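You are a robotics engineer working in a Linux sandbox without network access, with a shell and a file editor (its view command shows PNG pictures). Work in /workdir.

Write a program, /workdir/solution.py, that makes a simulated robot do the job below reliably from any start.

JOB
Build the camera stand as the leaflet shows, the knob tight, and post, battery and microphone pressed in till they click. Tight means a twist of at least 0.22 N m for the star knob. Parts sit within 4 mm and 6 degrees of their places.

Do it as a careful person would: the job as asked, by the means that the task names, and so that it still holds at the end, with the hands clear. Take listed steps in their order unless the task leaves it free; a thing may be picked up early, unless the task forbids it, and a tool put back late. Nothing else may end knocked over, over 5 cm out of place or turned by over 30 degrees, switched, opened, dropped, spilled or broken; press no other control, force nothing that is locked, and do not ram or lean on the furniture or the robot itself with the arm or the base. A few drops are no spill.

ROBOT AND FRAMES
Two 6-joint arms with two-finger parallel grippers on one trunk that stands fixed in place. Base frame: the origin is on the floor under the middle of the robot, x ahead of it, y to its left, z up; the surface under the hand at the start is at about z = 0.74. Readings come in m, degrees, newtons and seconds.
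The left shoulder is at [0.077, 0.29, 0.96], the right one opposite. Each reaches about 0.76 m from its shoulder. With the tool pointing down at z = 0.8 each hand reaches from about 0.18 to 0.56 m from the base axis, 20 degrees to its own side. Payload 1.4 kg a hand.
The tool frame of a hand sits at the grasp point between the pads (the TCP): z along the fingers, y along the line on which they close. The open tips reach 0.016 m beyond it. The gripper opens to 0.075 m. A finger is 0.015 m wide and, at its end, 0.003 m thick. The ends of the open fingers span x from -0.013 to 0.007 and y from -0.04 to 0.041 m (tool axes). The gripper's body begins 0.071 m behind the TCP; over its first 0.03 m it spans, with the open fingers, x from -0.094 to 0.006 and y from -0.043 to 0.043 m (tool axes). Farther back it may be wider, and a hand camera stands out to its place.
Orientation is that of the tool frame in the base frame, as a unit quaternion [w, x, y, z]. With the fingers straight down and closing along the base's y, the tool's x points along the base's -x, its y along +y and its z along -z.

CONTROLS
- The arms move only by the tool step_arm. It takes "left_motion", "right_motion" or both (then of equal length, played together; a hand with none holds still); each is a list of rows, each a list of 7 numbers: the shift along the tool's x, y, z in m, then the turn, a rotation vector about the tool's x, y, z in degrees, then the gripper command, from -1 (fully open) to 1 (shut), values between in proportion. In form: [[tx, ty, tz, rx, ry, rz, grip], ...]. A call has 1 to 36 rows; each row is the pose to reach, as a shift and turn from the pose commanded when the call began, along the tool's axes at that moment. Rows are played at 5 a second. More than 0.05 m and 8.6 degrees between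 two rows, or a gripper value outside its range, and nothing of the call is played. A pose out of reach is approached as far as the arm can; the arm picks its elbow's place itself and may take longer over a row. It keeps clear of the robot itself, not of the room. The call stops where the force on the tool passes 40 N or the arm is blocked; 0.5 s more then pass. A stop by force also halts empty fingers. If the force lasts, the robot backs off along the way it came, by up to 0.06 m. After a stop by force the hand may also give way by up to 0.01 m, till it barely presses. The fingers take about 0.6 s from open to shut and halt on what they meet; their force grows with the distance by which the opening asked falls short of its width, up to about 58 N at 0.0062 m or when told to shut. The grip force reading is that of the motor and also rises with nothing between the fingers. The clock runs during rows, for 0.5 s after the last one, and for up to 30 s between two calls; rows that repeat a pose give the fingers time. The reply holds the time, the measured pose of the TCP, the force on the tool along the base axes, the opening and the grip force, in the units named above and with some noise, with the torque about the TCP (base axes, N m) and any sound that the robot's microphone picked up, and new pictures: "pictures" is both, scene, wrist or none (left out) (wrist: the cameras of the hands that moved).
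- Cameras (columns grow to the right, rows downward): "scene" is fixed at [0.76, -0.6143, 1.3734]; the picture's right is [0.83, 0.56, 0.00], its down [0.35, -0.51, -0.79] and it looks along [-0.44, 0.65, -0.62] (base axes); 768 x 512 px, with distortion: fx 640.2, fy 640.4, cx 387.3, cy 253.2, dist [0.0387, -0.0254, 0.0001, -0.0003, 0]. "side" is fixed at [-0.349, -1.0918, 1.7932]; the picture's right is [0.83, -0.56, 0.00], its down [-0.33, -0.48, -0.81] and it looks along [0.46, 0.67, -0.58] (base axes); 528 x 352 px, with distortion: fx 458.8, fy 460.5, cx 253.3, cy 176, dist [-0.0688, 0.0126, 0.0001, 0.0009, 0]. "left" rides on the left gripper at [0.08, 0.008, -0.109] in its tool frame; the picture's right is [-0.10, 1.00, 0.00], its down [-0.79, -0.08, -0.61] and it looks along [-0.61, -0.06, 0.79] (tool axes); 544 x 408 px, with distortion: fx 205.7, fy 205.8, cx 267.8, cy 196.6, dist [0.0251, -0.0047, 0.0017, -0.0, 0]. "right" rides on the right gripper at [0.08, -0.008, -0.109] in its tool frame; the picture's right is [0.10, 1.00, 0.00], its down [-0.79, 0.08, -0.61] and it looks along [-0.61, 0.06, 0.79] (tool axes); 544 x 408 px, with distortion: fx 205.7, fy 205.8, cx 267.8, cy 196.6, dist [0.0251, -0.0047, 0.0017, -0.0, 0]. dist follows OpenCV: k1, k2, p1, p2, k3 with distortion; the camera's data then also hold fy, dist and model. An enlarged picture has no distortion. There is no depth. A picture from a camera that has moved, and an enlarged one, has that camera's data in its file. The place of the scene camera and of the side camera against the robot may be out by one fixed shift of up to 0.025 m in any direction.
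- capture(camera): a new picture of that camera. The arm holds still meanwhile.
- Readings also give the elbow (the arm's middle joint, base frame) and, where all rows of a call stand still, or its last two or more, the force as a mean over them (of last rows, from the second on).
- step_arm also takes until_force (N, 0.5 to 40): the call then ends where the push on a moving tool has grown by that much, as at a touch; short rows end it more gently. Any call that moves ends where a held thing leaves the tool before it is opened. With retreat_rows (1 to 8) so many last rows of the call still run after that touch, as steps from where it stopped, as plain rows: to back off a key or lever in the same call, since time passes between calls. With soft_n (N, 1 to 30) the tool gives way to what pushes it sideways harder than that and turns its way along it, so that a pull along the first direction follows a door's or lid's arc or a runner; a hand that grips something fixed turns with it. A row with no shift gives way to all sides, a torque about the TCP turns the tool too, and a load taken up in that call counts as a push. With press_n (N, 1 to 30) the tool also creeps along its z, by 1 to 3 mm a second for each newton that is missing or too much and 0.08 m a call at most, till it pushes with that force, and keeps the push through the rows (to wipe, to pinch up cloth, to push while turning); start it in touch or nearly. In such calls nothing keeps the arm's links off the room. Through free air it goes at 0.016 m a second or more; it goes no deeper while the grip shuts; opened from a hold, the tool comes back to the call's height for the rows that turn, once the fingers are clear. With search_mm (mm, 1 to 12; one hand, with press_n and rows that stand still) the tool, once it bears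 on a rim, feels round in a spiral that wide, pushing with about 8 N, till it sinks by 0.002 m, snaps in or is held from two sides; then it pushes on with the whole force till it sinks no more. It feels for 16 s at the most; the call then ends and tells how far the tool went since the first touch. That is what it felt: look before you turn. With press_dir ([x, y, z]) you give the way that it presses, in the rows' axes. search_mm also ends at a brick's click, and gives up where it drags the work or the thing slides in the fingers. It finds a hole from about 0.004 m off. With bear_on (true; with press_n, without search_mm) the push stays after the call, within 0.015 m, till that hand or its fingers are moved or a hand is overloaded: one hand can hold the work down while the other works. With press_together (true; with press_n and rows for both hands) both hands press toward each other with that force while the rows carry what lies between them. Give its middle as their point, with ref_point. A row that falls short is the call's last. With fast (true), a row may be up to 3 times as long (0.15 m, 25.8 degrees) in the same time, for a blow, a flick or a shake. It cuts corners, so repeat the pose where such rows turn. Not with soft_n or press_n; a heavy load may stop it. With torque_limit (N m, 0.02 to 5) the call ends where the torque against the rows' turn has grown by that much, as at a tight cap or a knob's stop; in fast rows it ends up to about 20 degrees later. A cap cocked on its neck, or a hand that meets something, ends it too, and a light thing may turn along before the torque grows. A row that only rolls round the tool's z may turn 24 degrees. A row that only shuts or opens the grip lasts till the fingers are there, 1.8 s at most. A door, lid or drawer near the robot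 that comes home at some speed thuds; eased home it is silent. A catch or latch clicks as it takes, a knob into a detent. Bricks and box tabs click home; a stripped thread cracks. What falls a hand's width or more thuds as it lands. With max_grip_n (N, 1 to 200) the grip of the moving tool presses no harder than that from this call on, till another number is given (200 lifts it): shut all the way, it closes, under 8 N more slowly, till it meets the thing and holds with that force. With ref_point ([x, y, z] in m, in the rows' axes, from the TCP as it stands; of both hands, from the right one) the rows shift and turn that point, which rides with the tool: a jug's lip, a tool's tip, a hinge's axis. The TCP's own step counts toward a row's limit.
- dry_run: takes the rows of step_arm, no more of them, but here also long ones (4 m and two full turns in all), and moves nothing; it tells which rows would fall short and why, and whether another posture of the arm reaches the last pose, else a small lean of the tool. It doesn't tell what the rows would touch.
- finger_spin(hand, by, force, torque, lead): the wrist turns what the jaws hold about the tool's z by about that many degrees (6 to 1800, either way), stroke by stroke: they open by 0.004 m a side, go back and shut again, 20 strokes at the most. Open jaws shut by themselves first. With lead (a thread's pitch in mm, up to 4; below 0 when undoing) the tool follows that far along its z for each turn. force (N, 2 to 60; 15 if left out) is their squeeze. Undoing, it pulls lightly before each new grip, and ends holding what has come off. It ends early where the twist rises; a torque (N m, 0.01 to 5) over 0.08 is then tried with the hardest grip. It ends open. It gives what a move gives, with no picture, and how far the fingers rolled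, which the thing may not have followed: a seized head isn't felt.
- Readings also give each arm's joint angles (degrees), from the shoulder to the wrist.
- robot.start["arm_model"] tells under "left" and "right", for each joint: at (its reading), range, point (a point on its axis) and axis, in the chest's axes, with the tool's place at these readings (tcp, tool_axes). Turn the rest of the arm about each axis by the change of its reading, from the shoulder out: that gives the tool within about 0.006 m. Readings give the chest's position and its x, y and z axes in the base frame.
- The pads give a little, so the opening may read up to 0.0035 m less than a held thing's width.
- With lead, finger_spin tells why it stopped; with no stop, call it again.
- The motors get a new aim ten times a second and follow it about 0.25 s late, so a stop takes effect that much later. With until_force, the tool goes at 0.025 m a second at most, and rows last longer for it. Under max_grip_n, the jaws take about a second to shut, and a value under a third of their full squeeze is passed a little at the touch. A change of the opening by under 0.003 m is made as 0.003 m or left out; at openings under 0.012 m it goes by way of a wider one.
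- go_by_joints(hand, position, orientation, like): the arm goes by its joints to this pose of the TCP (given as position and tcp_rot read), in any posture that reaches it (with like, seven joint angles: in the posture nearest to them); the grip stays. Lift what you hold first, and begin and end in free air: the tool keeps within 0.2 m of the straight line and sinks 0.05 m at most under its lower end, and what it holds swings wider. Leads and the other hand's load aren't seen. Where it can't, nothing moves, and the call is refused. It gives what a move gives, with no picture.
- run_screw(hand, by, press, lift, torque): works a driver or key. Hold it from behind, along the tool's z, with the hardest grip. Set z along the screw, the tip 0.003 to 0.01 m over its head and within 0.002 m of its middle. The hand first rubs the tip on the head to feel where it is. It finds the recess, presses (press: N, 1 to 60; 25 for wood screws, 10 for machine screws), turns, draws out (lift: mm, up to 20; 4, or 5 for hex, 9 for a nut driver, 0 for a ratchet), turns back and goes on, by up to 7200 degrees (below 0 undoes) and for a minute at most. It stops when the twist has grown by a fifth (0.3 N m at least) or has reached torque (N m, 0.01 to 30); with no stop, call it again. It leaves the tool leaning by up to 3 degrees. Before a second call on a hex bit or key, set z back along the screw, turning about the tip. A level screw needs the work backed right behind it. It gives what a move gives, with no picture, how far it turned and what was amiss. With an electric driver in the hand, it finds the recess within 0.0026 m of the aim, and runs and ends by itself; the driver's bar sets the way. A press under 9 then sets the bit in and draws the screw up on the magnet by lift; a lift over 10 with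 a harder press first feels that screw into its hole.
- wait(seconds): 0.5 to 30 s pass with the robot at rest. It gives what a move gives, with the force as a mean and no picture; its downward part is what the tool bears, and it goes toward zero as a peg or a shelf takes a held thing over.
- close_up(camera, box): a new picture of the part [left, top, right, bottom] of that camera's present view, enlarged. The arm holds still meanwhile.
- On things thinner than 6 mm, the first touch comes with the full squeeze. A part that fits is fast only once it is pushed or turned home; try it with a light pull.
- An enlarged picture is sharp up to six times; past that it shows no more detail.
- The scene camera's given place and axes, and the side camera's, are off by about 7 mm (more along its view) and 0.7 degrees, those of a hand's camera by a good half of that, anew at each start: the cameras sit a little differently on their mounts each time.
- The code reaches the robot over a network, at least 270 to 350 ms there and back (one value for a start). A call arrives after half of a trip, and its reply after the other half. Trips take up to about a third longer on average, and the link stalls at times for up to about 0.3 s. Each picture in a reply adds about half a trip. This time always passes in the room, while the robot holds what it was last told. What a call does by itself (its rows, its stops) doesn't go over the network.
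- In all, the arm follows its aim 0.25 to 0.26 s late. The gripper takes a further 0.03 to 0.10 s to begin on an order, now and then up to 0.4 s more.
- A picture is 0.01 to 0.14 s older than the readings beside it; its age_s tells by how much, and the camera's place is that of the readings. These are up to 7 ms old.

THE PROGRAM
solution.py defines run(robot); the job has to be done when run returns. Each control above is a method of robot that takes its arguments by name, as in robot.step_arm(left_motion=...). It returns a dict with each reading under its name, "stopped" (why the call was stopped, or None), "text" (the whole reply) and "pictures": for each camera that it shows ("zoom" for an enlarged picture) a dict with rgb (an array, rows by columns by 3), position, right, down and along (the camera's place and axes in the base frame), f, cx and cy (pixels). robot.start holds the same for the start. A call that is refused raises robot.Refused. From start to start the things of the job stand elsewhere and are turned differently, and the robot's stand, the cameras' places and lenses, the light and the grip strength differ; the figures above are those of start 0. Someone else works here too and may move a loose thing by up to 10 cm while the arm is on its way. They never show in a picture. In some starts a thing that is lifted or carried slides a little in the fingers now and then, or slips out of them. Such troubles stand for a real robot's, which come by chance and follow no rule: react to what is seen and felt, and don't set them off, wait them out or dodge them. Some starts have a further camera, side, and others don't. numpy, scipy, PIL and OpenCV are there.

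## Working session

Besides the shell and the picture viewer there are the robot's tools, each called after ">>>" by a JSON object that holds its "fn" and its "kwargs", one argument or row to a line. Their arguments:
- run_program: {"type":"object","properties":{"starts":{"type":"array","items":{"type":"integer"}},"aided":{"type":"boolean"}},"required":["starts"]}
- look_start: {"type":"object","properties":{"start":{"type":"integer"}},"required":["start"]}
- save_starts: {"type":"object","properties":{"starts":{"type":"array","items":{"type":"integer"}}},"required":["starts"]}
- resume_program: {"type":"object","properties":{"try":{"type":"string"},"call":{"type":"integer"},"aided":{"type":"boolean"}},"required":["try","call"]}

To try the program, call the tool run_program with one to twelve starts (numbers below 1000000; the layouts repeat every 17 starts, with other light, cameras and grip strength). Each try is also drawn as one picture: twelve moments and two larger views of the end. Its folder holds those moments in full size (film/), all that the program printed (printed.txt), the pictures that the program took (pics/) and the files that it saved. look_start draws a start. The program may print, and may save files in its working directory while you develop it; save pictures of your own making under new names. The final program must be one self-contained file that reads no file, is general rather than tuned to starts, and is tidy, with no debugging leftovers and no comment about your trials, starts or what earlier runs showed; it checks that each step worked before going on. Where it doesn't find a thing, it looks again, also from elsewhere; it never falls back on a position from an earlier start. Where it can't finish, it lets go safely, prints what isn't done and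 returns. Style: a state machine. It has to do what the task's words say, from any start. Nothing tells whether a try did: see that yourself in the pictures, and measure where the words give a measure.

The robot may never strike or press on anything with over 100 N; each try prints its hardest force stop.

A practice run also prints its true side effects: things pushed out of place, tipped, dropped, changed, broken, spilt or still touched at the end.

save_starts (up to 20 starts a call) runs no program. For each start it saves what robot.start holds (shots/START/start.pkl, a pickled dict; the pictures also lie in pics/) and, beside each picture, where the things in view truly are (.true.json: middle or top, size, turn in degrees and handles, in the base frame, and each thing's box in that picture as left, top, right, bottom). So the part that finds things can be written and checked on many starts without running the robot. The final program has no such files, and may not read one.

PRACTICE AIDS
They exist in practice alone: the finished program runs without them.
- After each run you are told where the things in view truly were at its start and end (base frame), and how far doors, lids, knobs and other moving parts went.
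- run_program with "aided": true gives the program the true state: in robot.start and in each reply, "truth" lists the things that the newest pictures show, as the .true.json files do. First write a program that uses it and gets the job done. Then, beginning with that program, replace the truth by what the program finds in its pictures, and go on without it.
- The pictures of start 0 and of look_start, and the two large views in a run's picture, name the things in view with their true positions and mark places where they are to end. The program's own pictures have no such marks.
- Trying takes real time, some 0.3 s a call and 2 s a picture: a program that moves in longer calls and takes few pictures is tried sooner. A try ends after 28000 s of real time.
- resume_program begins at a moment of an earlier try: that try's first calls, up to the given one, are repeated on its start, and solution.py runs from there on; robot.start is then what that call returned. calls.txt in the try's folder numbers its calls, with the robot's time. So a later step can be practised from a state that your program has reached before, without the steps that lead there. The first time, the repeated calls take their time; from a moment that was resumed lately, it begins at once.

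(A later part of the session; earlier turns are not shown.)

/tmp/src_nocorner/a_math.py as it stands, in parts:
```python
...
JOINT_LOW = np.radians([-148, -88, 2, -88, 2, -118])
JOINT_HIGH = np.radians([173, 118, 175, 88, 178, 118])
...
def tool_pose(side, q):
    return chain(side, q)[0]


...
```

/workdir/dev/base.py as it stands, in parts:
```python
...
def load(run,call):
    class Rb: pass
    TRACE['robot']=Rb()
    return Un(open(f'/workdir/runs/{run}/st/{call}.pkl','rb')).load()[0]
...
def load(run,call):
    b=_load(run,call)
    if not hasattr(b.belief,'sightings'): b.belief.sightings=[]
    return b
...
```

```bash
cd /workdir; awk '$1>=66 && $1<=135' runs/036_start129/log.txt | cut -c1-260; sed -n 36,70p runs/036_start129/calls.txt | cut -c1-200
```

```text
66 grasped 0.0156 0.016
69 == carry post call 37
69   fit 34 left post OK  s0.54 n195 seen0.59 sur1.3 tint0.86 c0.00 [-1.2 -0.8 -1.2] [0.1 0.1 0.4] 
69   fit 35 scene post OK  s0.49 n225 seen0.58 sur0.4 tint1.00 c0.00 [-0.  -0.2 -0.6] [-0.1  0.2 -0.3] 
69   carry True k=0 [477.  96. 936.] block 34 plate 50 [382. -32. 918.] plate 9 table 49
69 plan post 0 False ('left', 0.11, 0.016, [-0.0, -1.0, 128.0], 'skew', 0, 'tilt', 7, None)
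69 route left 1.0 60 2 True 
77   fit 36 left plate OK  s0.66 n318 seen0.42 sur0.6 tint1.00 c0.00 [-0.9 -0.5  0.5] [-0.1  0.2 -0.1] 
77   fit 36 left block OK  s0.73 n128 seen0.54 sur0.8 tint0.95 c0.00 [-0.4  0.4  0.6] [ 0.  -0.   0.2] 
77 == align post call 41
77   fit 37 left post OK  s0.54 n201 seen0.61 sur1.2 tint1.00 c0.00 [-0.   0.8  0.3] [ 0.1  0.1 -0.3] 
77   fit 37 left plate OK  s0.64 n317 seen0.42 sur0.7 tint1.00 c0.00 [ 0.  -0.1  0.3] [ 0.  0. -0.] 
77   fit 38 scene post OK  s0.56 n192 seen0.50 sur1.2 tint0.85 c0.00 [ 0.1 -0.3 -0.3] [ 0.3 -0.1  0.7] 
77   fit 38 scene plate OK  s0.71 n363 seen0.44 sur0.5 tint0.99 c0.00 [ 0.1  0.  -0.1] [-0.  0. -0.] 
77 misplaced [-30.02   1.42  36.77] [-0.08  4.16  1.03] sigma [0.17 0.35 0.56] [True, True] [True, True]
77 !! MISHAP the post is not over its seat
77 == recover post call 43
81 == carry post call 44
81   fit 39 left post OK  s0.55 n200 seen0.61 sur0.8 tint1.00 c0.00 [0.  0.2 0.1] [ 0.   0.  -0.2] 
81   fit 40 scene post OK  s0.58 n192 seen0.50 sur0.7 tint0.85 c0.00 [ 0.1 -0.2  0.1] [ 0.1 -0.   0.3] 
81   carry True k=0 [381. -12. 917.] plate 8 block 37 [382. -33. 918.] plate 9 table 49
81 plan post 0 False ('left', 0.11, 0.016, [-0.0, -1.0, 128.0], 'skew', 0, 'tilt', 3, None)
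81 route left 1.0 60 2 True 
85   fit 41 left plate OK  s0.68 n372 seen0.49 sur1.3 tint1.00 c0.00 [ 0.6  0.  -0. ] [ 0.1 -0.   0. ] 
85   fit 41 left block OK  s0.70 n122 seen0.51 sur0.4 tint0.95 c0.00 [ 0.1 -0.   0.1] [-0. -0.  0.] 
85 == align post call 48
85   fit 42 left post OK  s0.51 n200 seen0.61 sur0.6 tint0.99 c0.00 [0.  0.2 0.1] [ 0.   0.  -0.1] 
85   fit 42 left plate OK  s0.71 n372 seen0.49 sur0.6 tint1.00 c0.00 [ 0.1 -0.  -0. ] [ 0. -0.  0.] 
85   fit 43 scene post OK  s0.60 n181 seen0.47 sur1.0 tint0.87 c0.00 [-0.1 -0.3  0. ] [ 0.1 -0.1  0.1] 
85   fit 43 scene plate OK  s0.71 n363 seen0.44 sur0.5 tint0.98 c0.00 [ 0.  -0.1 -0.1] [ 0.  0. -0.] 
85 misplaced [-29.98  -3.78  34.45] [-0.55  4.67  0.38] sigma [0.14 0.25 0.44] [True, True] [True, True]
85 !! MISHAP the post is not over its seat
85 == recover post call 50
89 == carry post call 51
89   fit 44 left post OK  s0.50 n201 seen0.61 sur0.8 tint1.00 c0.00 [0.  0.2 0.1] [ 0.   0.  -0.1] 
89   fit 45 scene post OK  s0.59 n180 seen0.47 sur0.8 tint0.87 c0.00 [ 0.2 -0.1  0.2] [ 0.  -0.   0.2] 
89   carry True k=0 [377. -14. 915.] plate 5 block 37 [382. -33. 918.] plate 9 table 49
89 plan post 0 False ('left', 0.11, 0.016, [-0.0, -1.0, 128.0], 'skew', 0, 'tilt', 3, None)
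89 route left 1.0 60 2 True 
92   fit 46 left plate OK  s0.71 n389 seen0.51 sur0.7 tint0.85 c0.00 [-0.4  0.3 -0.4] [ 0.1  0.1 -0. ] 
92   fit 46 left block OK  s0.71 n122 seen0.51 sur0.4 tint0.95 c0.00 [-0.1 -0.1  0. ] [-0.  -0.   0.1] 
92 == align post call 55
92   fit 47 left post OK  s0.51 n201 seen0.61 sur0.5 tint0.99 c0.00 [0.  0.2 0. ] [-0.   0.  -0.1] 
92   fit 47 left plate OK  s0.72 n389 seen0.51 sur0.5 tint0.88 c0.00 [ 0.1 -0.1  0. ] [ 0. -0.  0.] 
92   fit 48 scene post OK  s0.59 n182 seen0.47 sur0.7 tint0.86 c0.00 [ 0.2 -0.1  0. ] [ 0.  -0.   0.1] 
92   fit 48 scene plate OK  s0.73 n363 seen0.44 sur0.4 tint1.00 c0.00 [-0.  -0.1 -0. ] [ 0.  0. -0.] 
92 misplaced [-29.52  -5.15  39.1 ] [-0.6   4.72  0.38] sigma [0.14 0.23 0.43] [True, True] [True, True]
100   fit 49 left post OK  s0.74 n109 seen0.33 sur1.0 tint1.00 c0.00 [0.1 0.1 0. ] [ 0.   0.1 -0.1] 
100   fit 49 left plate OK  s0.68 n195 seen0.26 sur1.7 tint0.99 c0.00 [-0.  -1.3  0.5] [-0.1 -0.  -0.1] 
100   fit 50 scene post OK  s0.76 n143 seen0.37 sur0.8 tint0.90 c0.00 [ 0.2 -0.1  0.3] [0. 0. 0.] 
100   fit 50 scene plate OK  s0.65 n361 seen0.44 sur1.1 tint1.00 c0.00 [ 0.1 -0.1 -0.2] [0.1 0.1 0. ] 
100 misplaced [-31.03  -8.26  29.  ] [-1.35  5.01  0.3 ] sigma [0.1  0.18 0.4 ] [True, True] [True, True]
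106   fit 51 left post OK  s0.72 n116 seen0.35 sur0.7 tint1.00 c0.00 [0.  0.1 0. ] [ 0.  0. -0.] 
106   fit 51 left plate OK  s0.67 n198 seen0.26 sur2.1 tint0.99 c0.00 [-0.5 -0.5  0.1] [-0.   0.  -0.1] 
106   fit 52 scene post OK  s0.76 n140 seen0.36 sur1.0 tint0.96 c0.00 [ 0.2 -0.1  0.3] [-0.   0.   0.1] 
106   fit 52 scene plate OK  s0.65 n359 seen0.43 sur0.8 tint0.99 c0.00 [ 0.  -0.1 -0.1] [0.1 0.1 0. ] 
106 misplaced [-31.25  -8.28  26.65] [-1.47  5.06  0.35] sigma [0.09 0.17 0.39] [True, True] [True, True]
112   fit 53 left post OK  s0.72 n116 seen0.35 sur0.8 tint1.00 c0.00 [-0.   0.1  0. ] [ 0.  0. -0.] 
112   fit 53 left plate OK  s0.67 n185 seen0.24 sur1.4 tint1.00 c0.00 [-0.5 -0.2 -0.2] [ 0.   0.  -0.1] 
112   fit 54 scene post OK  s0.77 n142 seen0.37 sur0.5 tint0.93 c0.00 [ 0.2 -0.1  0.2] [0. 0. 0.] 
112   fit 54 scene plate OK  s0.65 n356 seen0.43 sur0.7 tint0.99 c0.00 [ 0.  -0.  -0.1] [0. 0. 0.] 
112 misplaced [-30.99  -6.67  28.5 ] [-1.38  4.97  0.39] sigma [0.09 0.17 0.39] [True, True] [True, True]
112 == insert post call 66
121 sunk [-31.65  -6.79  25.48] [0.  1.4 0.5]
128 wiggled [-31.72  -6.73  25.12] [-1.5  4.1 -0.6]
128   fit 55 left post OK  s0.68 n122 seen0.37 sur0.9 tint1.00 c0.00 [-0.   0.1  0. ] [ 0.  0. -0.] 
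128   fit 55 left plate OK  s0.69 n193 seen0.25 sur1.6 tint0.99 c0.00 [ 0.6  0.7 -0.4] [ 0.1 -0.   0. ] 
128   fit 56 scene post OK  s0.75 n140 seen0.36 sur0.9 tint0.93 c0.00 [-0.  -0.2  0.1] [ 0.1 -0.  -0.1] 
128   fit 56 scene plate OK  s0.66 n356 seen0.43 sur0.5 tint0.99 c0.00 [-0.   0.  -0.1] [0. 0. 0.] 
128 misplaced [-31.21  -7.33  25.37] [-1.22  4.87  0.48] sigma [0.09 0.17 0.4 ] [True, True] [True, True]
128 == lower post call 70
135 home [-31.17  -6.75  24.02] [-2.6  3.5  8. ]
36 65.5 s step_arm
37 68.8 s step_arm
38 69.2 s close_up
39 70.2 s close_up
40 77.4 s step_arm
41 77.9 s capture
42 78.7 s close_up
43 79.4 s close_up
44 81.3 s wait
45 81.7 s close_up
46 82.4 s close_up
47 84.8 s step_arm
48 85.2 s capture
49 85.9 s close_up
50 86.8 s close_up
51 88.7 s wait
52 89.0 s close_up
53 89.8 s close_up
54 92.3 s step_arm
55 92.7 s capture
56 93.4 s close_up
57 94.3 s close_up
58 99.6 s step_arm
59 100.0 s close_up
60 100.8 s close_up
61 106.1 s step_arm
62 106.5 s close_up
63 107.2 s close_up
64 112.5 s step_arm
65 112.9 s close_up
66 113.6 s close_up
67 120.8 s step_arm
68 128.5 s step_arm
69 128.8 s close_up
70 129.6 s close_up
```

```bash
cd /workdir; cat dev/src/h_hands.py dev/src/i_arms.py
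```

```text
# ------------------------------------------------------------------- hands

STIFFNESS = np.array([80.0, 80.0, 80.0, 10.0, 10.0, 10.0])
FRICTION = np.radians([0.2, 0.55, 0.3, 0.4, 0.35, 0.35])
RELUCTANCE = np.array([0.65, 1.8, 1.0, 0.35, 0.5, 0.8])
ROW_SHIFT, ROW_TURN, MOST_LEAD = 0.044, 7.5 * DEG, 10 * DEG
FEELING_FORCE = 2.2


class Mishap(Exception):
    """A move that did not go as planned."""


class Stop(Mishap):
    """A move that the robot ended early."""


def read_joints(reply, side):
    """The joint readings, made finer by the reading of the tool's position."""
    q = np.radians(np.delete(reply[side + "_joint angles"], 2))
    J = jacobian(side, q)[:3]
    miss = reply[side + "_position"] - tool_pose(side, q)[:3, 3]
    return q + J.T @ np.linalg.solve(J @ J.T + 0.02 * np.eye(3), miss)


def timed(side, path, pace):
    """A path's postures at each row, at a share of the full speed and easing in and out."""
    fine = [path[0]]
    for q in path[1:]:
        count = int(route_length(side, fine[-1], q) / 0.012) + 1
        fine += list(fine[-1] + (q - fine[-1]) * np.arange(1, count + 1)[:, None] / count)
    tools = [tool_pose(side, q) for q in fine]
    way = np.cumsum([0] + [max(norm(B[:3, 3] - A[:3, 3]) / ROW_SHIFT, angle_of(inv(A) @ B) / ROW_TURN, 1e-6)
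                           for A, B in zip(tools, tools[1:])]) / pace
    count = int(np.ceil(way[-1])) + 2
    speeds = np.minimum(np.minimum(np.arange(count) + 1, count - np.arange(count)) / 3, 1)
    marks = np.cumsum(speeds) / speeds.sum() * way[-1]
    return np.array([np.interp(marks, way, joint) for joint in np.transpose(fine)]).T


def dying_sway(side, q, count):
    """Rows of a sway of each joint by more than its friction, in the directions that move the tool least."""
    sways = FRICTION * list(product([1], *[(1, -1)] * 5))
    quiet = sways[np.argmin(np.linalg.norm(sways @ jacobian(side, q)[:3].T * [1, 1, 1.5], axis=1))]
    sizes = np.r_[np.full(count - 11, 2.8), np.linspace(2.8, 0.8, 10), 0]
    return (sizes * (-1) ** np.arange(count))[:, None] * quiet


class Hands:
    """Moves the soft arms. An arm's aim leads its joints by friction, by its load and by the push that is wanted."""

    def __init__(self, robot, belief):
        self.robot, self.belief, self.sounds = robot, belief, ""
        self.openings, self.forces, self.torques, self.aims, self.leans = {}, {}, {}, {}, {}
        self.grips, self.masses, self.widths = (dict.fromkeys(SIDE, value) for value in (-1.0, 0.0, 0.0))
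        for side in SIDE:
            self.aims[side], self.leans[side] = read_joints(robot.start, side), np.zeros(6)
            belief.add_arm(side, self.aims[side])
        self.note(robot.start)

    def note(self, reply):
        TRACE["t"] = reply["time_s"]  #dev
        TRACE["truth"] = reply.get("truth")  #dev
        TRACE["reply"] = reply  #dev
        self.sounds += "".join(line for line in reply["text"].splitlines() if line.startswith("heard"))
        for side in SIDE:
            self.belief.note_joints(side, read_joints(reply, side))
            self.openings[side] = reply[side + "_grip_width"]
            self.forces[side] = np.array(reply.get(side + "_mean force", reply[side + "_ft_force"]))
            self.torques[side] = np.array(reply[side + "_ft_torque"])

    def pause(self):
        reply = self.robot.wait(seconds=0.6)
        self.note(reply)
        return reply

    def reset_aim(self, side):
        """A stop leaves the aim at a pose that is not told; a move by joints to the present pose makes it known."""
        reply = self.pause()
        self.aims[side] = self.belief.joints[side]
        position, orientation, like = ([float(v) for v in reply[side + key]]
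                                       for key in ("_position", "_tcp_rot", "_joint angles"))
        with suppress(self.robot.Refused):
            self.note(self.robot.go_by_joints(hand=side, position=position, orientation=orientation, like=like))

    def play(self, side, postures, **options):
        """Aims at these postures, one a row."""
        postures = list(postures)
        while postures:
            back, rows = inv(tool_pose(side, self.aims[side])), []
            for q in postures[:36]:
                step = untwist(back @ tool_pose(side, q))
                if norm(step[3:]) > 150 * DEG:
                    break
                rows.append([*step[:3].tolist(), *np.degrees(step[3:]).tolist(), self.grips[side]])
            before = self.belief.joints[side]  #dev
            reply = self.robot.step_arm(**{side + "_motion": rows}, pictures="none", **options)
            self.note(reply)
            self.aims[side], postures = postures[len(rows) - 1], postures[len(rows):]
            trace_move(self, side, before, len(rows), reply)  #dev
            if reply["stopped"] or "out of reach" in reply["text"]:
                self.reset_aim(side)
                raise Stop(reply["stopped"] or "out of reach")
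            if self.has_lost(side):
                raise Mishap("the part slipped out")

    def has_lost(self, side):
        return self.openings[side] < self.widths[side] / 2

    def heard(self, *sounds):
        return any(sound in self.sounds for sound in sounds)

    def push_lead(self, side, q, force, point=None):
        """How far the aim has to lead the joints to push with this force, at the tool or at another point."""
        lever = np.zeros(3) if point is None else point - self.belief.where(side)[:3, 3]
        return jacobian(side, q).T @ np.r_[force, np.cross(lever, force)] / STIFFNESS

    def steady_lead(self, side, q):
        return self.leans[side] + self.push_lead(side, q, 9.81 * self.masses[side] * Z)

    def move(self, side, path, pace=1.0, rock=False, force=np.zeros(3), **options):
        """Takes the joints through these postures, easing in and out; pace is a share of the full speed.

        Friction is made up for by a lead in the way that each joint goes, or more finely (rock) by a sway
        of the aim that dies away at the end.
        """
        start = self.belief.joints[side]
        postures = timed(side, [start] + list(path), pace)
        if rock:
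            postures = np.vstack([postures, postures[[-1] * 11]])
            leads = dying_sway(side, postures[-1], len(postures))
        else:
            leads = [np.zeros(6)]
            for change in np.diff(np.vstack([start, postures]), axis=0):
                leads.append(np.clip(leads[-1] + RELUCTANCE * change, -FRICTION, FRICTION))
            leads = leads[1:]
        aims = [q + lead + self.steady_lead(side, q) + self.push_lead(side, q, force)
                for q, lead in zip(postures, leads)]
        self.play(side, self.bridge(side, aims[0]) + aims + aims[-1:] * (1 if rock else 2), **options)

    def bridge(self, side, q, pace=0.9):
        """Rows that lead from the present aim to just before this one."""
        aim = self.aims[side]
        D = inv(tool_pose(side, aim)) @ tool_pose(side, q)
        count = int(max(norm(D[:3, 3]) / ROW_SHIFT, angle_of(D) / ROW_TURN) / pace) + 1
        return [aim + (q - aim) * k / count for k in range(1, count)]

    def joints(self, side, T):
        """The readings at which the tool truly has this pose."""
        q = joints_for(side, inv(self.belief.mounting(side)) @ T)
        q = q - self.belief.joint_error(side, q)
        if joint_room(q) <= min(0, joint_room(self.belief.joints[side]) - DEG / 2):
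            raise Mishap("out of reach")
        return q

    def line(self, side, T, pace=0.25, **options):
        """Takes the tool straight to this pose."""
        here = self.belief.where(side)
        count = int(norm(T[:3, 3] - here[:3, 3]) / 0.01 + angle_of(inv(here) @ T) / (5 * DEG)) + 1
        self.move(side, [self.joints(side, blend(here, T, k / count)) for k in range(1, count + 1)], pace, **options)

    def settle(self, side, T, pace=0.15):
        """Comes finely to a pose in free air. What then remains is a steady error, and is partly learnt."""
        self.line(side, T, pace, rock=True)
        error = self.joints(side, T) - self.belief.joints[side]
        if np.abs(error).max() < DEG:
            self.leans[side] += 0.25 * error

    def feel(self, side, T, point, least, most):
        """At the tool pose T, leans lightly on a point of the held part and draws it round in a level spiral."""
        q = self.joints(side, T)
        J = jacobian(side, q)
        J = J[:3] + np.cross(J[3:].T, point - self.belief.where(side)[:3, 3]).T
        easiest = (J / STIFFNESS).T @ np.linalg.inv(J / STIFFNESS @ J.T)
        radii = np.r_[0, least / 2, np.linspace(least, most, 22), most * np.array([0.7, 0.4, 0.2]), np.zeros(6)]
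        sways = dying_sway(side, q, len(radii))
        aim = q + self.steady_lead(side, q) + self.push_lead(side, q, -FEELING_FORCE * Z, point)
        self.play(side, self.bridge(side, aim, 0.1) + [aim + easiest @ (radius * rz(k * np.pi / 4)[:, 0]) + sway
                                                       for k, (radius, sway) in enumerate(zip(radii, sways))])

    def relax(self, side):
        """Takes all push off what the hand touches."""
        q = self.belief.joints[side]
        aim = q + self.steady_lead(side, q)
        self.play(side, self.bridge(side, aim, 0.3) + [aim] * 2)

    def press(self, side, point, force):
        """One stroke that leans down on a point of the held part with up to this force, and eases off again."""
        q = self.belief.joints[side]
        rest, lead = q + self.steady_lead(side, q), self.push_lead(side, q, -Z, point)
        force = min(force, MOST_LEAD / np.abs(lead[:3]).max())
        rise = list(np.linspace(2, force, int(force / 2.5)))
        forces = rise + [force] * 3 + rise[::-1] + [2]
        aims = [np.clip(rest + f * lead, JOINT_LOW + DEG, JOINT_HIGH - DEG) for f in forces]
        self.play(side, self.bridge(side, aims[0], 0.5) + aims)

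    def set_opening(self, side, opening):
        """Opens or shuts the fingers on the spot; an opening of 0 grips."""
        self.grips[side] = float(np.clip(1 - 2 * opening / FULL_OPENING, -1, 1))
        self.masses[side] = self.widths[side] = 0.0
        with suppress(Stop):
            self.play(side, [self.aims[side]] * 2)


# ---------------------------------------------------- travelling and searching

class Arms:
    """Takes the arms from place to place, round the things that the belief knows of."""

    # The kinds of way, in the order in which they are tried: ease, effort, pace, and whether inland.
    EMPTY = ((1.0, 60, 0.9, False),)
    LOADED = ((1.0, 60, 0.6, True), (0.7, 100, 0.45, True), (1.0, 60, 0.6, False))
    NARROW = ((TIGHT, 120, 0.3, False), (TIGHT, 500, 0.3, False))

    def __init__(self, hands, planner):
        self.hands, self.planner, self.belief = hands, planner, hands.belief

    def held(self, side):
        return next((name for name in PARTS if name in self.belief and self.belief.parent[name] == side), None)

    def travel(self, side, goal, make_room=True):
        """Goes to a posture by a roomy way, else slowly by a tight one. A load stays over the table if it can."""
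        name, start = self.held(side), self.belief.joints[side]
        load = name and apply(self.belief.value[name], PARTS[name].skin)
        for ease, effort, pace, inland in (self.LOADED if name else self.EMPTY) + self.NARROW:
            room = self.planner.room(side)
            path = room.route(start, goal, self.hands.openings[side], load, ease, effort, inland)
            trace("route", side, ease, effort, path and len(path), inland, why_ends(room, self.hands.openings[side], load) if path is None else "")  #dev
            if path:
                return self.hands.move(side, path, pace)
            if effort == 120 and make_room:
                self.perch(other(side), -1)
        raise Mishap("no free way")

    def perch(self, side, which=0):
        if norm(PERCHES[side][which] - self.belief.joints[side]) > 4 * DEG:
            self.travel(side, PERCHES[side][which], False)

    def park(self):
        """Perches the empty hands, first the one that is farther out."""
        for side in sorted(SIDE, key=lambda s: -route_length(s, PERCHES[s][0], self.belief.joints[s])):
            if not self.held(side):
                with suppress(Mishap, self.hands.robot.Refused):
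                    self.perch(side)

    def make_way(self, side, tools, watched):
        """Perches the other arm clear of these tool poses, and of the scene camera's view of some points."""
        belief, mate = self.belief, other(side)
        postures = [q for q in self.planner.room(side).joints(np.array(tools)) if joint_room(q) > 0]
        postures += [(a + b) / 2 for a, b in zip(postures, postures[1:])] + [belief.joints[side]]
        working = np.vstack([arm_balls(belief, side, q)[::2] for q in postures])
        eye = belief.where("scene")[:3, 3]
        rays = [np.c_[p + np.linspace(0.05, 0.8, 25)[:, None] * (eye - p), np.full(25, 0.02)] for p in watched]

        def drawback(k):
            balls = arm_balls(belief, mate, PERCHES[mate][k])
            return (0.1 * k + 0.15 * (norm(PERCHES[mate][k] - belief.joints[mate]) > 4 * DEG)
                    + 60 * max(0, 0.07 - gap_between(balls, working))
                    + sum(gap_between(balls, ray) < 0 for ray in rays))

        which = min(range(len(PERCHES[mate])), key=drawback)
        if norm(PERCHES[mate][which] - belief.joints[mate]) > 4 * DEG:
            self.travel(mate, PERCHES[mate][which])

    def open_to(self, side, opening):
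        """Sets the opening of an empty hand, at a place where its fingers have room for that."""
        if self.planner.room(side).gaps(self.belief.joints[side], opening)[0] < 3 * MM:
            self.perch(side)
        self.hands.set_opening(side, opening)

    def back_off(self, side):
        """Draws an empty hand back along its fingers."""
        here = self.belief.where(side)
        self.hands.line(side, self.planner.room(side).way_out(here, self.hands.openings[side]), 0.4)


class Finder:
    """Seeks parts whose place is not known, with all cameras and from more and more places."""

    LOOKOUTS = [np.array([x, y, TABLE]) for x, y in ((0.45, 0), (0.3, 0.2), (0.3, -0.2), (0.55, 0.22), (0.55, -0.22))]

    def __init__(self, sight, arms):
        self.sight, self.arms, self.belief, self.planner = sight, arms, sight.belief, arms.planner

    def views(self, cameras):
        return {camera: self.sight.overview(camera) for camera in cameras}

    def gather(self, views, names, fallen=False, near=None, strict=False):
        """Seeks these parts in the pictures."""
        sight = self.sight
        for name, camera in product(names, ("scene", "left", "right", "side")):
            if camera not in views or name in self.belief:
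                continue
            if name == "post" and (("block" in self.belief and self.find_post(camera)) or not fallen):
                continue
            if sight.seek(views[camera], name, fallen, near, strict):
                self.planner.ground.note_parts([sight.corners(name)])
                for view in views.values() if name in ("plate", "block") else ():
                    sight.follow(view, name)

    def find_post(self, camera):
        """Seeks the post in its block, whose two ends look much alike."""
        belief, sight = self.belief, self.sight
        for _ in range(2):
            belief.put("post", "block", POST_IN_BLOCK, spread(1.5, 1.5, 1, 1.5, 1.5, 4))
            if sight.look(camera, ["post"], widen=0)["post"]:
                return True
            belief.forget("post")
            belief.relabel("block", pose(rz(np.pi)))
        return False

    def note_ground(self, views):
        for view in views.values():
            flat = Overhead(view, self.belief.where(view.frame), self.sight.blockers(view.frame))
            self.planner.ground.bare |= flat.layer(0, TABLE_TINT)[0, flat.RIM:-flat.RIM, flat.RIM:-flat.RIM] > 0.6

    def survey(self, pictures):
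        """Finds the kit, first from where the hands begin and then from their perches."""
        views = {camera: self.sight.develop(camera, picture, True) for camera, picture in pictures.items()}
        for side in SIDE:
            self.sight.calibrate(views[side])
        self.gather(views, list(PARTS), strict=True)
        self.note_ground(views)
        for side in SIDE:
            self.arms.hands.move(side, PERCHES[side][:1], 0.8)
        views = self.views(self.sight.frames)
        for side in SIDE:
            self.sight.calibrate(views[side])
        self.gather(views, list(PARTS))
        self.note_ground(views)

    def review(self):
        """Seeks the loose parts that no longer lie where they did."""
        view = self.sight.overview("scene")
        for name in self.sight.known():
            if (self.belief.parent[name] is None and self.sight.misses(view, name)
                    and self.sight.confirm(name, self.sight.frames) is False):
                trace("gone", name)  #dev
                self.belief.forget(name)
                self.search(name)

    def lookouts(self, targets, normals=(Z,)):
        """Takes a free hand to where it sees each target in turn, from the side of each normal, and names the hand."""
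        for turned, target, normal in product((0.0, 0.9, -0.9), targets, normals):
            for side in sorted(SIDE, key=lambda s: norm(shoulder(s) - target)):
                room = self.planner.room(side)
                q = next(room.viewpoints(target, self.arms.hands.openings[side], turned, normal), None)
                if q is not None and not self.arms.held(side):
                    self.arms.travel(side, q)
                    yield side
                    break

    def make_out(self, name):
        """Makes sure which way the marked face of a part looks: from where the cameras are, then from near by."""
        sight, T = self.sight, self.belief.where(name)
        normal = T[:3, :3] @ unit(np.cross(*PARTS[name].mark[1:]))
        cameras = (camera for group in (sight.frames, self.lookouts([sight.corners(name).mean(0)], (normal, -normal)))
                   for camera in group)
        while sight.marks[name] < SURE_MARK and (camera := next(cameras, None)):
            sight.read_mark(camera, name)
        sight.marks[name] = SURE_MARK

    def search(self, name, fallen=False):
        """Seeks a part round its last known place, and then everywhere."""
        belief, wanted = self.belief, ["block"] * (name == "post") + [name]
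        last = None
        if name in belief.value:
            last = np.r_[apply(belief.where(name), PARTS[name].shape.centre)[:2], TABLE]
        if name == "post" and "block" in belief and self.sight.confirm("block", self.sight.frames) is False:
            belief.forget("block")

        def found_by(cameras, widely=True):
            views = self.views(cameras)
            for any_pose, near in [(fallen, last)] * (last is not None) + [(False, None), (True, None)] * widely:
                if name not in belief:
                    self.gather(views, wanted, any_pose, near)
            return name in belief

        if last is not None and found_by(["scene"], False):
            return True
        self.arms.park()
        return found_by(self.sight.frames) or any(
            found_by([side]) for side in self.lookouts([last] * (last is not None) + self.LOOKOUTS))
```

```bash
cd /workdir/dev; cat src/_dev.py; cat base.py; python3 - <<'E'
import pickle, numpy as np
np.set_printoptions(precision=1, suppress=True, linewidth=200)
m=pickle.load(open('/workdir/runs/036_start129/moves.pkl','rb'))
print(type(m), len(m))
print(m[0] if isinstance(m,list) else None)
E
```

```text
import os
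TRACE={'file':None,'n':0,'pics':False,'t':0}
def trace(*a):
    import numpy as np
    np.set_printoptions(precision=2,suppress=True,linewidth=200)
    if TRACE['file']: print('%.0f'%TRACE['t'],*a,file=TRACE['file'],flush=True)
def trace_fit(sight,view,name,match,fit,expected,good,slack):
    if not TRACE['file']: return
    if not hasattr(view,'id'): TRACE['n']+=1;view.id=TRACE['n'];view.im=np.ascontiguousarray((255*(view.rgb/255.)**0.7).astype(np.uint8));view.k=0
    if fit is None: trace('  fit',view.id,view.camera,name,'none');return
    c=PARTS[name].shape.middle;E=sight.belief.where(view.frame)[:3,:3]
    d=E@(apply(fit.pose,c)-apply(expected,c));r=E@rotvec(fit.pose@inv(expected))
    trace('  fit',view.id,view.camera,name,'OK ' if good else 'BAD','s%.2f n%d seen%.2f sur%.1f tint%.2f c%.2f'%(fit.score,fit.count,fit.share_seen,fit.surprise,match.tint_share(fit.pose),match.shows_accent(fit.pose)),(d*1e3).round(1),(r/DEG).round(1),'' if slack is None else 'slack' if not isinstance(slack,str) else slack)
    if TRACE['pics']:
        for p in match.samples(fit.pose,400)[1]: cv2.circle(view.im,tuple(np.round(p*16).astype(int)),12,(0,255,0) if good else (255,0,0),-1,cv2.LINE_AA,4)
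        view.k+=1;cv2.putText(view.im,f'{view.id} {view.camera} {name} {fit.score:.2f}',(4,14*view.k),0,.45,(255,255,0),1,cv2.LINE_AA)
        os.makedirs('ov',exist_ok=True);cv2.imwrite(f'ov/{view.id:03d}.jpg',view.im[:,:,::-1])
MOVES=[]
def trace_move(hands,side,before,n,reply):
    q=hands.belief.joints[side];aim=hands.aims[side]
    MOVES.append((TRACE['t'],side,before,q,aim,n,hands.masses[side],hands.leans[side].copy(),TRACE.get('state'),None,reply['stopped']))
    extra=[l for l in reply['text'].split('\n') if not l.startswith(('left_','right_','chest','time_s','stops so far','hardest')) and 'joints allow' not in l and l.strip()]
    if TRACE.get('moves') or extra: trace('    mv',side[0],n,(hands.belief.where(side)[:3,3]*1e3).round(1),'lead',np.degrees(aim-q),'F',hands.forces[side].round(1),'w%.1f'%(hands.openings[side]*1e3),*extra)
TRUE={'plate':('stand plate',(0,0,20)),'post':('square post',(0,0,90)),'block':('post block',(0,0,17)),'spacer':('square spacer',(0,0,14)),'lamp':('ring lamp',(70,0,10)),'arm':('camera arm',(64,0,10)),'camera':('video camera',(0,0,40)),'battery':('camera battery',(0,0,10.3)),'knob':('star knob',(0,0,13)),'microphone':('microphone',(0,0,49))}
def trace_truth(belief):
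    trace('belief',*[f'{n} {(apply(belief.where(n),np.array(TRUE[n][1])*MM)*1e3).round().tolist()} {yaw_of(belief.where(n))/DEG:.0f}' if n in belief else n+' MISSING' for n in PARTS])
import pickle
class Counter:
    def __init__(s,robot): s.r=robot;s.n=0;s.start=robot.start;s.Refused=robot.Refused
    def __getattr__(s,k):
        f=getattr(s.r,k)
        def g(**kw):
            s.n+=1;return f(**kw)
        return g
class Pk(pickle.Pickler):
    def persistent_id(s,o):
        if isinstance(o,type) and o.__module__==Counter.__module__: return o.__name__
        if isinstance(o,Counter): return 'ROBOT'
class Un(pickle.Unpickler):
    def persistent_load(s,k): return TRACE['robot'] if k=='ROBOT' else globals()[k]
def trace_state(b,state):
    TRACE['state']=state.__name__;trace('==',state.__name__,b.name,'call',b.robot.n)
    if state.__name__ in ('choose','align','tighten','press','turn','recover','search','carry','finish'):
        g,l=b.planner.grasps,b.sight.lenses;b.planner.grasps={}
        import copy
        b.sight.lenses={}
        for k,v in l.items():
            v=b.sight.lenses[k]=copy.copy(v);v.rgb=v.images=v.colours=None
        os.makedirs('st',exist_ok=True)
        with open(f'st/{b.robot.n}.pkl','wb') as f: Pk(f).dump((b,state.__name__,TRACE['n'],b.robot.n))
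        b.planner.grasps,b.sight.lenses=g,l
def dev_run(robot,pics=True,moves=False,resume=None,state=None):
    import time,traceback,resource
    TRACE.update(file=open('log.txt','w'),pics=pics,moves=moves,robot=Counter(robot));t=time.time()
    try:
        if resume:
            b,name,TRACE['n'],TRACE['robot'].n=Un(open(resume,'rb')).load();fix_old(b);TRACE['resume']=getattr(b,state or name);b.run()
        else: real_run(TRACE['robot'])
    except Exception: trace(traceback.format_exc());print('EXCEPTION',traceback.format_exc()[-300:])
    trace('cpu %.0f real %.0f rss %.0f'%(time.process_time(),time.time()-t,resource.getrusage(0).ru_maxrss/1e3));pickle.dump(MOVES,open('moves.pkl','wb'))
def why_ends(rm,op,load=None):
    if not TRACE['file']: return
    TRACE['why']=1;o=[f'k={rm.last_route[1]}']
    for T,a,t in rm.last_route[0]:
        rm.gaps(rm.joints(T),op,load);k=sorted(rm.why,key=rm.why.get)[:2];o.append(f'{(T[:3,3]*1e3).round()} '+' '.join(f'{x} {rm.why[x]*1e3:.0f}' for x in k))
    TRACE['why']=0;return ' '.join(o)
def fix_old(b):
    if not hasattr(b.planner,'failed'): b.planner.failed=[]
    if not hasattr(b,'hitches'): b.hitches=0
import sys,glob,pickle,time,os
for f in sorted(glob.glob('/workdir/dev/src/*.py')): exec(compile(open(f).read(),f,'exec'))
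np.set_printoptions(precision=2,suppress=True,linewidth=200)
sys.path.insert(0,'/workdir');from tile import tile
def true_pose(truth,n):
    t=[t for t in truth if t['name']==TRUE[n][0]]
    if not t: return None
    return pose(rz(t[0]['yaw']*DEG),t[0]['centre'])@shift(*-np.array(TRUE[n][1])*MM)
def overlay(view,m,T,gamma=0.7,im=None):
    if im is None: im=np.ascontiguousarray((255*(view.rgb/255.)**gamma).astype(np.uint8))
    _,px,n,o=m.samples(T,3000)
    for p,k in zip(px,o): cv2.circle(im,tuple(np.round(p*16).astype(int)),14,(0,255,0) if k else (0,255,255),-1,cv2.LINE_AA,4)
    return im
def mount0(h):
    s=SIDE[h];R=np.array([[0.097*s,0.9953,0],[-0.7871,0.0767*s,-0.612],[-0.6091,0.0594*s,0.7909]]).T;u,_,v=np.linalg.svd(R);return pose(u@v,[0.08,-0.008*s,-0.109])
def plot(x,y,w=300,h=200,label=''):
    im=np.full((h,w,3),255,np.uint8);x=np.array(x,float);y=np.array(y,float)
    u=10+(x-x.min())/(np.ptp(x)+1e-9)*(w-20);v=h-14-(y-y.min())/(np.ptp(y)+1e-9)*(h-34)
    P=np.c_[u,v].round().astype(np.int32);cv2.polylines(im,[P],False,(120,120,255),1,cv2.LINE_AA)
    for p in P: cv2.circle(im,tuple(map(int,p)),2,(0,0,0),-1)
    cv2.putText(im,f'{label} y {y.min():.2f}..{y.max():.2f} x {np.ptp(x):.2f}',(25,12),0,.4,(200,0,0),1,cv2.LINE_AA);cv2.rectangle(im,(0,0),(w-1,h-1),(0,0,0))
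    return im
import json
def shot(s):
    st=pickle.load(open(f'/workdir/shots/{s}/start.pkl','rb'));tr={}
    for f in glob.glob(f'/workdir/shots/{s}/pics/*.true.json'):
        for t in json.load(open(f))['things']: tr[t['name']]=t
    return st,list(tr.values())
def load(run,call):
    class Rb: pass
    TRACE['robot']=Rb()
    return Un(open(f'/workdir/runs/{run}/st/{call}.pkl','rb')).load()[0]
_load=load
def load(run,call):
    b=_load(run,call)
    if not hasattr(b.belief,'sightings'): b.belief.sightings=[]
    return b
_load2=load
def load(run,call):
    b=_load2(run,call);fix_old(b);return b
<class 'list'> 72
(28.3, 'left', array([0.6, 0.3, 1.5, 1.3, 1.6, 0.6]), array([ 0.2, -0.4,  2. ,  1.1,  1.5, -0.1]), array([ 0.2, -0.4,  2. ,  1. ,  1.5, -0.1]), 10, 0.0, array([0., 0., 0., 0., 0., 0.]), 'survey', None, None)
```

View /workdir/runs/036_start129/film.png

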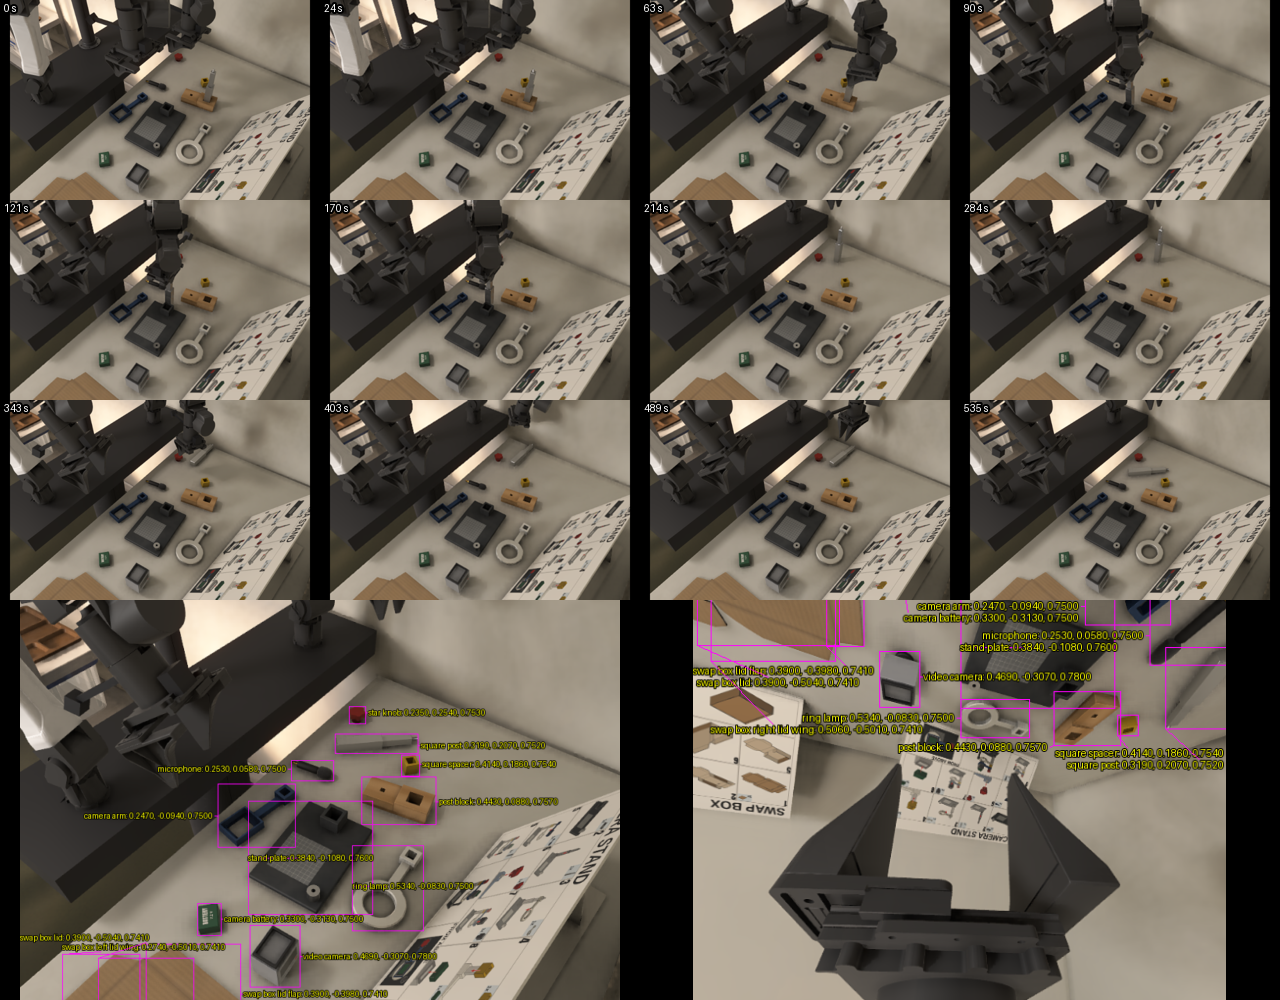

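```bash
cd /workdir/dev; python3 - <<'E'
from base import *
np.set_printoptions(precision=1, suppress=True, linewidth=220)
m=pickle.load(open('/workdir/runs/036_start129/moves.pkl','rb'))
print(np.degrees(JOINT_LOW),np.degrees(JOINT_HIGH))
for t,side,before,q,aim,n,mass,lean,state,_,stop in m[:24]:
    print(t,side,n,state,'q',np.degrees(q),'aim-q',np.degrees(aim-q),'tcp',tool_pose(side,q)[:3,3]*1e3,'aimtcp',tool_pose(side,aim)[:3,3]*1e3,stop)
E
sed -n 1,181p src/a_math.py
```

```text
[-148.  -88.    2.  -88.    2. -118.] [173. 118. 175.  88. 178. 118.]
28.3 left 10 survey q [ 11.5 -25.1 114.2  60.6  88.2  -3.1] aim-q [-0.1 -0.4  0.9 -0.8 -0.2 -0.2] tcp [ 290.2  250.3 1033.4] aimtcp [ 290.1  250.1 1030.9] None
31.2 right 10 survey q [ 11.8 -25.2 114.8  60.   88.3  -2.9] aim-q [-0.4 -0.3  0.2 -0.2 -0.3 -0.4] tcp [ 290.2 -249.1 1030.7] aimtcp [ 290.1 -250.1 1030.9] None
49.6 left 2 approach q [ 11.5 -25.3 114.4  60.5  88.1  -3.4] aim-q [-0.1 -0.2  0.7 -0.7 -0.2  0.1] tcp [ 289.7  250.5 1033.2] aimtcp [ 290.1  250.1 1030.9] None
53.0 left 12 approach q [26.1 50.5 38.3 86.  95.3 37.9] aim-q [ 0.2  1.  -1.3  0.8  0.4  0.2] tcp [463.3  89.7 949. ] aimtcp [463.7  89.  947.1] None
57.8 left 9 approach q [25.5 47.7 53.5 72.1 95.  36.6] aim-q [-0.1 -0.1  0.7 -0.4 -0.  -0.2] tcp [470.5  91.3 904.7] aimtcp [470.3  92.6 902.8] None
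63.3 left 19 approach q [25.  48.9 58.1 67.  94.9 36.2] aim-q [ 0.1 -0.1  0.2 -0.2  0.1  0.3] tcp [472.9  94.9 875.2] aimtcp [472.7  93.7 875. ] None
65.5 left 2 grasp q [25.  49.  57.8 67.2 95.  36.3] aim-q [ 0.1 -0.2  0.5 -0.4 -0.   0.2] tcp [473.3  94.6 875.7] aimtcp [472.7  93.7 875. ] None
68.8 left 12 grasp q [24.9 51.1 40.1 83.1 94.9 36.2] aim-q [ 0.   0.3 -1.5  1.   0.   0.1] tcp [472.6  95.4 936.4] aimtcp [473.2  95.  940.5] None
77.4 left 26 carry q [ 47.5  48.   49.9  79.   88.1 -36. ] aim-q [ 0.9  0.6 -1.7 -3.1 -2.3  0.2] tcp [375.  -14.1 919.5] aimtcp [377.6 -37.6 920.2] None
84.8 left 6 carry q [ 48.   48.4  49.8  79.4  87.9 -36.3] aim-q [ 0.6  0.  -0.8 -3.5 -2.6  0.3] tcp [371.5 -15.7 917.4] aimtcp [374.1 -37.5 918.6] None
92.3 left 6 carry q [ 48.2  48.6  48.4  80.7  87.9 -36.2] aim-q [ 0.4 -0.5  0.4 -4.7 -2.6  0.2] tcp [370.  -16.5 922. ] aimtcp [374.7 -37.9 922.3] None
99.6 left 20 align q [ 48.   48.7  50.4  79.1  87.4 -36.3] aim-q [ 0.4 -0.9 -0.6 -3.9 -1.7  0.2] tcp [369.1 -16.1 912. ] aimtcp [376.1 -35.9 919.1] None
106.1 left 20 align q [ 47.9  48.9  50.7  78.8  87.3 -36.3] aim-q [ 0.4 -1.  -1.  -3.6 -1.7  0.2] tcp [369.6 -15.9 909.7] aimtcp [376.9 -36.1 919.4] None
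112.5 left 20 align q [ 47.8  49.   50.   79.2  87.3 -36.4] aim-q [ 0.5 -1.1 -0.3 -4.  -1.7  0.3] tcp [370.9 -15.8 911.4] aimtcp [377.1 -36.  919.4] None
120.8 left 29 insert q [ 47.9  48.5  51.7  77.9  87.4 -36.2] aim-q [ 0.4 -0.7 -0.6 -4.1 -1.9  0.1] tcp [369.8 -15.6 908.4] aimtcp [377.  -36.2 914.3] None
128.5 left 34 insert q [ 48.   48.4  51.9  77.8  87.4 -36.2] aim-q [ 0.4  0.  -0.4 -4.1 -2.1  0.1] tcp [369.6 -15.8 908. ] aimtcp [375.3 -36.3 907.4] None
135.4 left 22 lower q [ 48.2  45.3  57.6  73.7  87.8 -35.9] aim-q [ 0.2  2.4  0.4 -6.5 -2.2 -0.1] tcp [366.8 -14.3 906.7] aimtcp [376.7 -37.  885. ] None
143.5 left 36 lower q [ 48.1  47.5  53.6  76.5  87.6 -36.1] aim-q [ 0.4  0.9 -0.5 -4.3 -2.2  0.1] tcp [369.1 -15.6 907.6] aimtcp [374.7 -36.5 901. ] None
148.9 left 22 lower q [ 48.1  45.4  57.4  73.8  87.7 -36. ] aim-q [ 0.2  2.3  0.6 -6.6 -2.1 -0. ] tcp [367.3 -14.3 906.6] aimtcp [377.1 -36.5 884.9] None
152.9 left 6 withdraw q [ 48.1  45.3  55.1  76.1  87.9 -36. ] aim-q [ 0.1  0.1 -1.1  0.9 -0.1  0. ] tcp [367.8 -12.8 917.1] aimtcp [367.3 -13.9 921.4] None
160.0 left 6 carry q [ 47.8  47.7  51.6  78.2  87.  -36.4] aim-q [ 0.3 -0.5 -0.3 -4.1 -2.   0. ] tcp [369.9 -15.5 914.5] aimtcp [376.7 -34.6 917.4] None
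168.1 left 6 carry q [ 47.8  47.4  51.6  78.2  87.  -36.4] aim-q [ 0.5 -1.4 -0.8 -4.3 -2.1  0.3] tcp [369.6 -15.6 916.5] aimtcp [376.5 -39.2 929.2] None
184.2 left 35 carry q [ 4.7  5.3 90.3 84.4 97.7 65.4] aim-q [-0.2 -1.2  0.5  0.2 -0.1  0.4] tcp [ 333.5  260.3 1014.6] aimtcp [ 330.2  260.9 1018.2] None
188.1 left 15 carry q [ -3.6  -2.5 126.5  55.2  99.6  86. ] aim-q [-0.1  1.9  1.9 -2.9  0.1  0.1] tcp [305.8 299.9 890.9] aimtcp [304.3 300.5 875.7] None
"""Builds the camera stand: post, lamp, spacer, arm, knob (tightened), camera, battery and microphone.

Edge models of the parts are fitted to the pictures (Sight). The fits and the joint readings feed one estimate of
where everything truly is (Belief). From that, the Planner chooses grasps and free ways, Hands moves the soft arms,
and the Builder, a state machine, takes the job from step to step and checks each.
"""
from contextlib import suppress
from copy import deepcopy
from itertools import islice, product

import cv2
import numpy as np
from scipy.spatial import ConvexHull
from scipy.spatial.transform import Rotation

MM = 1e-3
DEG = np.pi / 180
X, Y, Z = np.eye(3)
TABLE = 0.74


# ---------------------------------------------------------------- geometry

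def rot(v):
    return cv2.Rodrigues(np.asarray(v, float).reshape(3))[0]


def rotvec(R):
    return Rotation.from_matrix(R[:3, :3]).as_rotvec()


def rx(a):
    c, s = np.cos(a), np.sin(a)
    return np.array([[1, 0, 0], [0, c, -s], [0, s, c]])


def ry(a):
    c, s = np.cos(a), np.sin(a)
    return np.array([[c, 0, s], [0, 1, 0], [-s, 0, c]])


def rz(a):
    c, s = np.cos(a), np.sin(a)
    return np.array([[c, -s, 0], [s, c, 0], [0, 0, 1]])


def pose(R=None, p=(0, 0, 0)):
    T = np.eye(4)
    if R is not None:
        T[:3, :3] = R
    T[:3, 3] = p
    return T


def shift(x=0.0, y=0.0, z=0.0):
    return pose(None, (x, y, z))


def inv(T):
    return pose(T[:3, :3].T, -T[:3, :3].T @ T[:3, 3])


def apply(T, points):
    return np.asarray(points, float) @ T[:3, :3].T + T[:3, 3]


def twist(d):
    """The pose for a six-vector: a shift and a rotation vector."""
    return pose(rot(d[3:]), d[:3])


def untwist(T):
    return np.r_[T[:3, 3], rotvec(T)]


def adjoint(T):
    """Carries a small twist from the frame T into the frame that T is given in."""
    R, (x, y, z) = T[:3, :3], T[:3, 3]
    A = np.zeros((6, 6))
    A[:3, :3] = A[3:, 3:] = R
    A[:3, 3:] = np.array([[0, -z, y], [z, 0, -x], [-y, x, 0]]) @ R
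    return A


def unit(v):
    v = np.asarray(v, float)
    return v / np.maximum(np.linalg.norm(v, axis=-1, keepdims=True), 1e-12)


def norm(v):
    return float(np.linalg.norm(v))


def wrap(a, period=2 * np.pi):
    return (a + period / 2) % period - period / 2


def angle_of(T):
    return np.arccos(np.clip((np.trace(T[:3, :3]) - 1) / 2, -1, 1))


def blend(A, B, share):
    """The pose that lies this share of the way from A to B."""
    return A @ twist(share * untwist(inv(A) @ B))


def yaw_of(T):
    return np.arctan2(T[1, 0] - T[0, 1], T[0, 0] + T[1, 1])


def spread(*sigmas):
    """A covariance from six standard deviations, in mm and degrees."""
    return np.diag(np.square(np.array(sigmas, float) * [MM, MM, MM, DEG, DEG, DEG]))


# -------------------------------------------------------------- kinematics

SIDE = {"left": -1, "right": 1}
JOINT_LOW = np.radians([-148, -88, 2, -88, 2, -118])
JOINT_HIGH = np.radians([173, 118, 175, 88, 178, 118])
UPPER_ARM, FOREARM, FOREARM_BEND = 0.264, np.hypot(0.06, 0.245), np.arctan2(0.06, 0.245)


def shoulder(side):
    return np.array([0.06, -0.3 * SIDE[side], 0.96])


def chain(side, q):
    """The tool's pose at these joint angles, with a point on each joint's axis and the axes."""
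    s = SIDE[side]
    p1, R = shoulder(side), rz(s * q[0])
    across = R[:, 1]
    p2, R = p1 + R @ [0.02, 0, 0], R @ ry(q[1])
    p3, R = p2 + R @ [0, 0, UPPER_ARM], R @ ry(q[2])
    p4, R = p3 + R @ [-0.06, 0, 0.245], R @ ry(q[3])
    wrist, a5, R = p4 + R @ [0, 0, 0.074], s * R[:, 0], R @ rx(s * q[4])
    a6, R = R[:, 1], R @ ry(q[5])
    tool = pose(R @ np.array([[1, 0, 0], [0, 0, s], [0, -s, 0]]), wrist + R @ [0.044, 0.1663 * s, 0])
    return tool, np.array([p1, p2, p3, p4, wrist, wrist]), np.array([s * Z, across, across, across, a5, a6])


def tool_pose(side, q):
    return chain(side, q)[0]


def jacobian(side, q):
    T, points, axes = chain(side, q)
    return np.vstack([np.cross(axes, T[:3, 3] - points).T, axes.T])


def joints_for(side, T):
    """The elbow-up joint angles for a tool pose, or a stack of them; NaN beyond the arm's length."""
    s = SIDE[side]
    x, z = T[..., :3, 0], T[..., :3, 2]
    wrist = T[..., :3, 3] - 0.044 * x - 0.1663 * z - shoulder(side)
    heading = np.arctan2(wrist[..., 1], wrist[..., 0])
    cos, sin = np.cos(heading), np.sin(heading)
    pitch = wrap(np.arctan2(cos * z[..., 0] + sin * z[..., 1], z[..., 2]) - 2.6) + 2.6
    q5 = np.arccos(np.clip(s * (cos * z[..., 1] - sin * z[..., 0]), -1, 1))
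    out = np.hypot(wrist[..., 0], wrist[..., 1]) - 0.02 - 0.074 * np.sin(pitch)
    up = wrist[..., 2] - 0.074 * np.cos(pitch)
    c = (out * out + up * up - UPPER_ARM ** 2 - FOREARM ** 2) / (2 * UPPER_ARM * FOREARM)
    elbow = np.arccos(np.where(np.abs(c) <= 1, c, np.nan))
    q2 = np.arctan2(out, up) - np.arctan2(FOREARM * np.sin(elbow), UPPER_ARM + FOREARM * c)
    q3 = elbow + FOREARM_BEND
    ahead, across = cos * x[..., 0] + sin * x[..., 1], cos * x[..., 1] - sin * x[..., 0]
    level = ahead * np.cos(pitch) - x[..., 2] * np.sin(pitch)
    upward = ahead * np.sin(pitch) + x[..., 2] * np.cos(pitch)
    q6 = np.arctan2(s * np.sin(q5) * across - np.cos(q5) * upward, level)
    return np.stack([s * heading, q2, q3, pitch - q2 - q3, q5, q6], -1)


def joint_room(q):
    """How far a posture is from the nearest joint limit or from a stretched elbow; below 0 if out of reach."""
    room = np.minimum(np.minimum(q - JOINT_LOW, JOINT_HIGH - q).min(-1), (q[..., 2] - FOREARM_BEND - 12 * DEG) / 2)
    return np.nan_to_num(room, nan=-1.0)


def downward(position, heading=0.0, tilt=0.0):
    """A tool pose whose fingers point down and lean by tilt toward heading; the camera is behind."""
    return pose(rz(heading) @ ry(-tilt) @ np.diag([-1.0, 1, -1]), position)
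```

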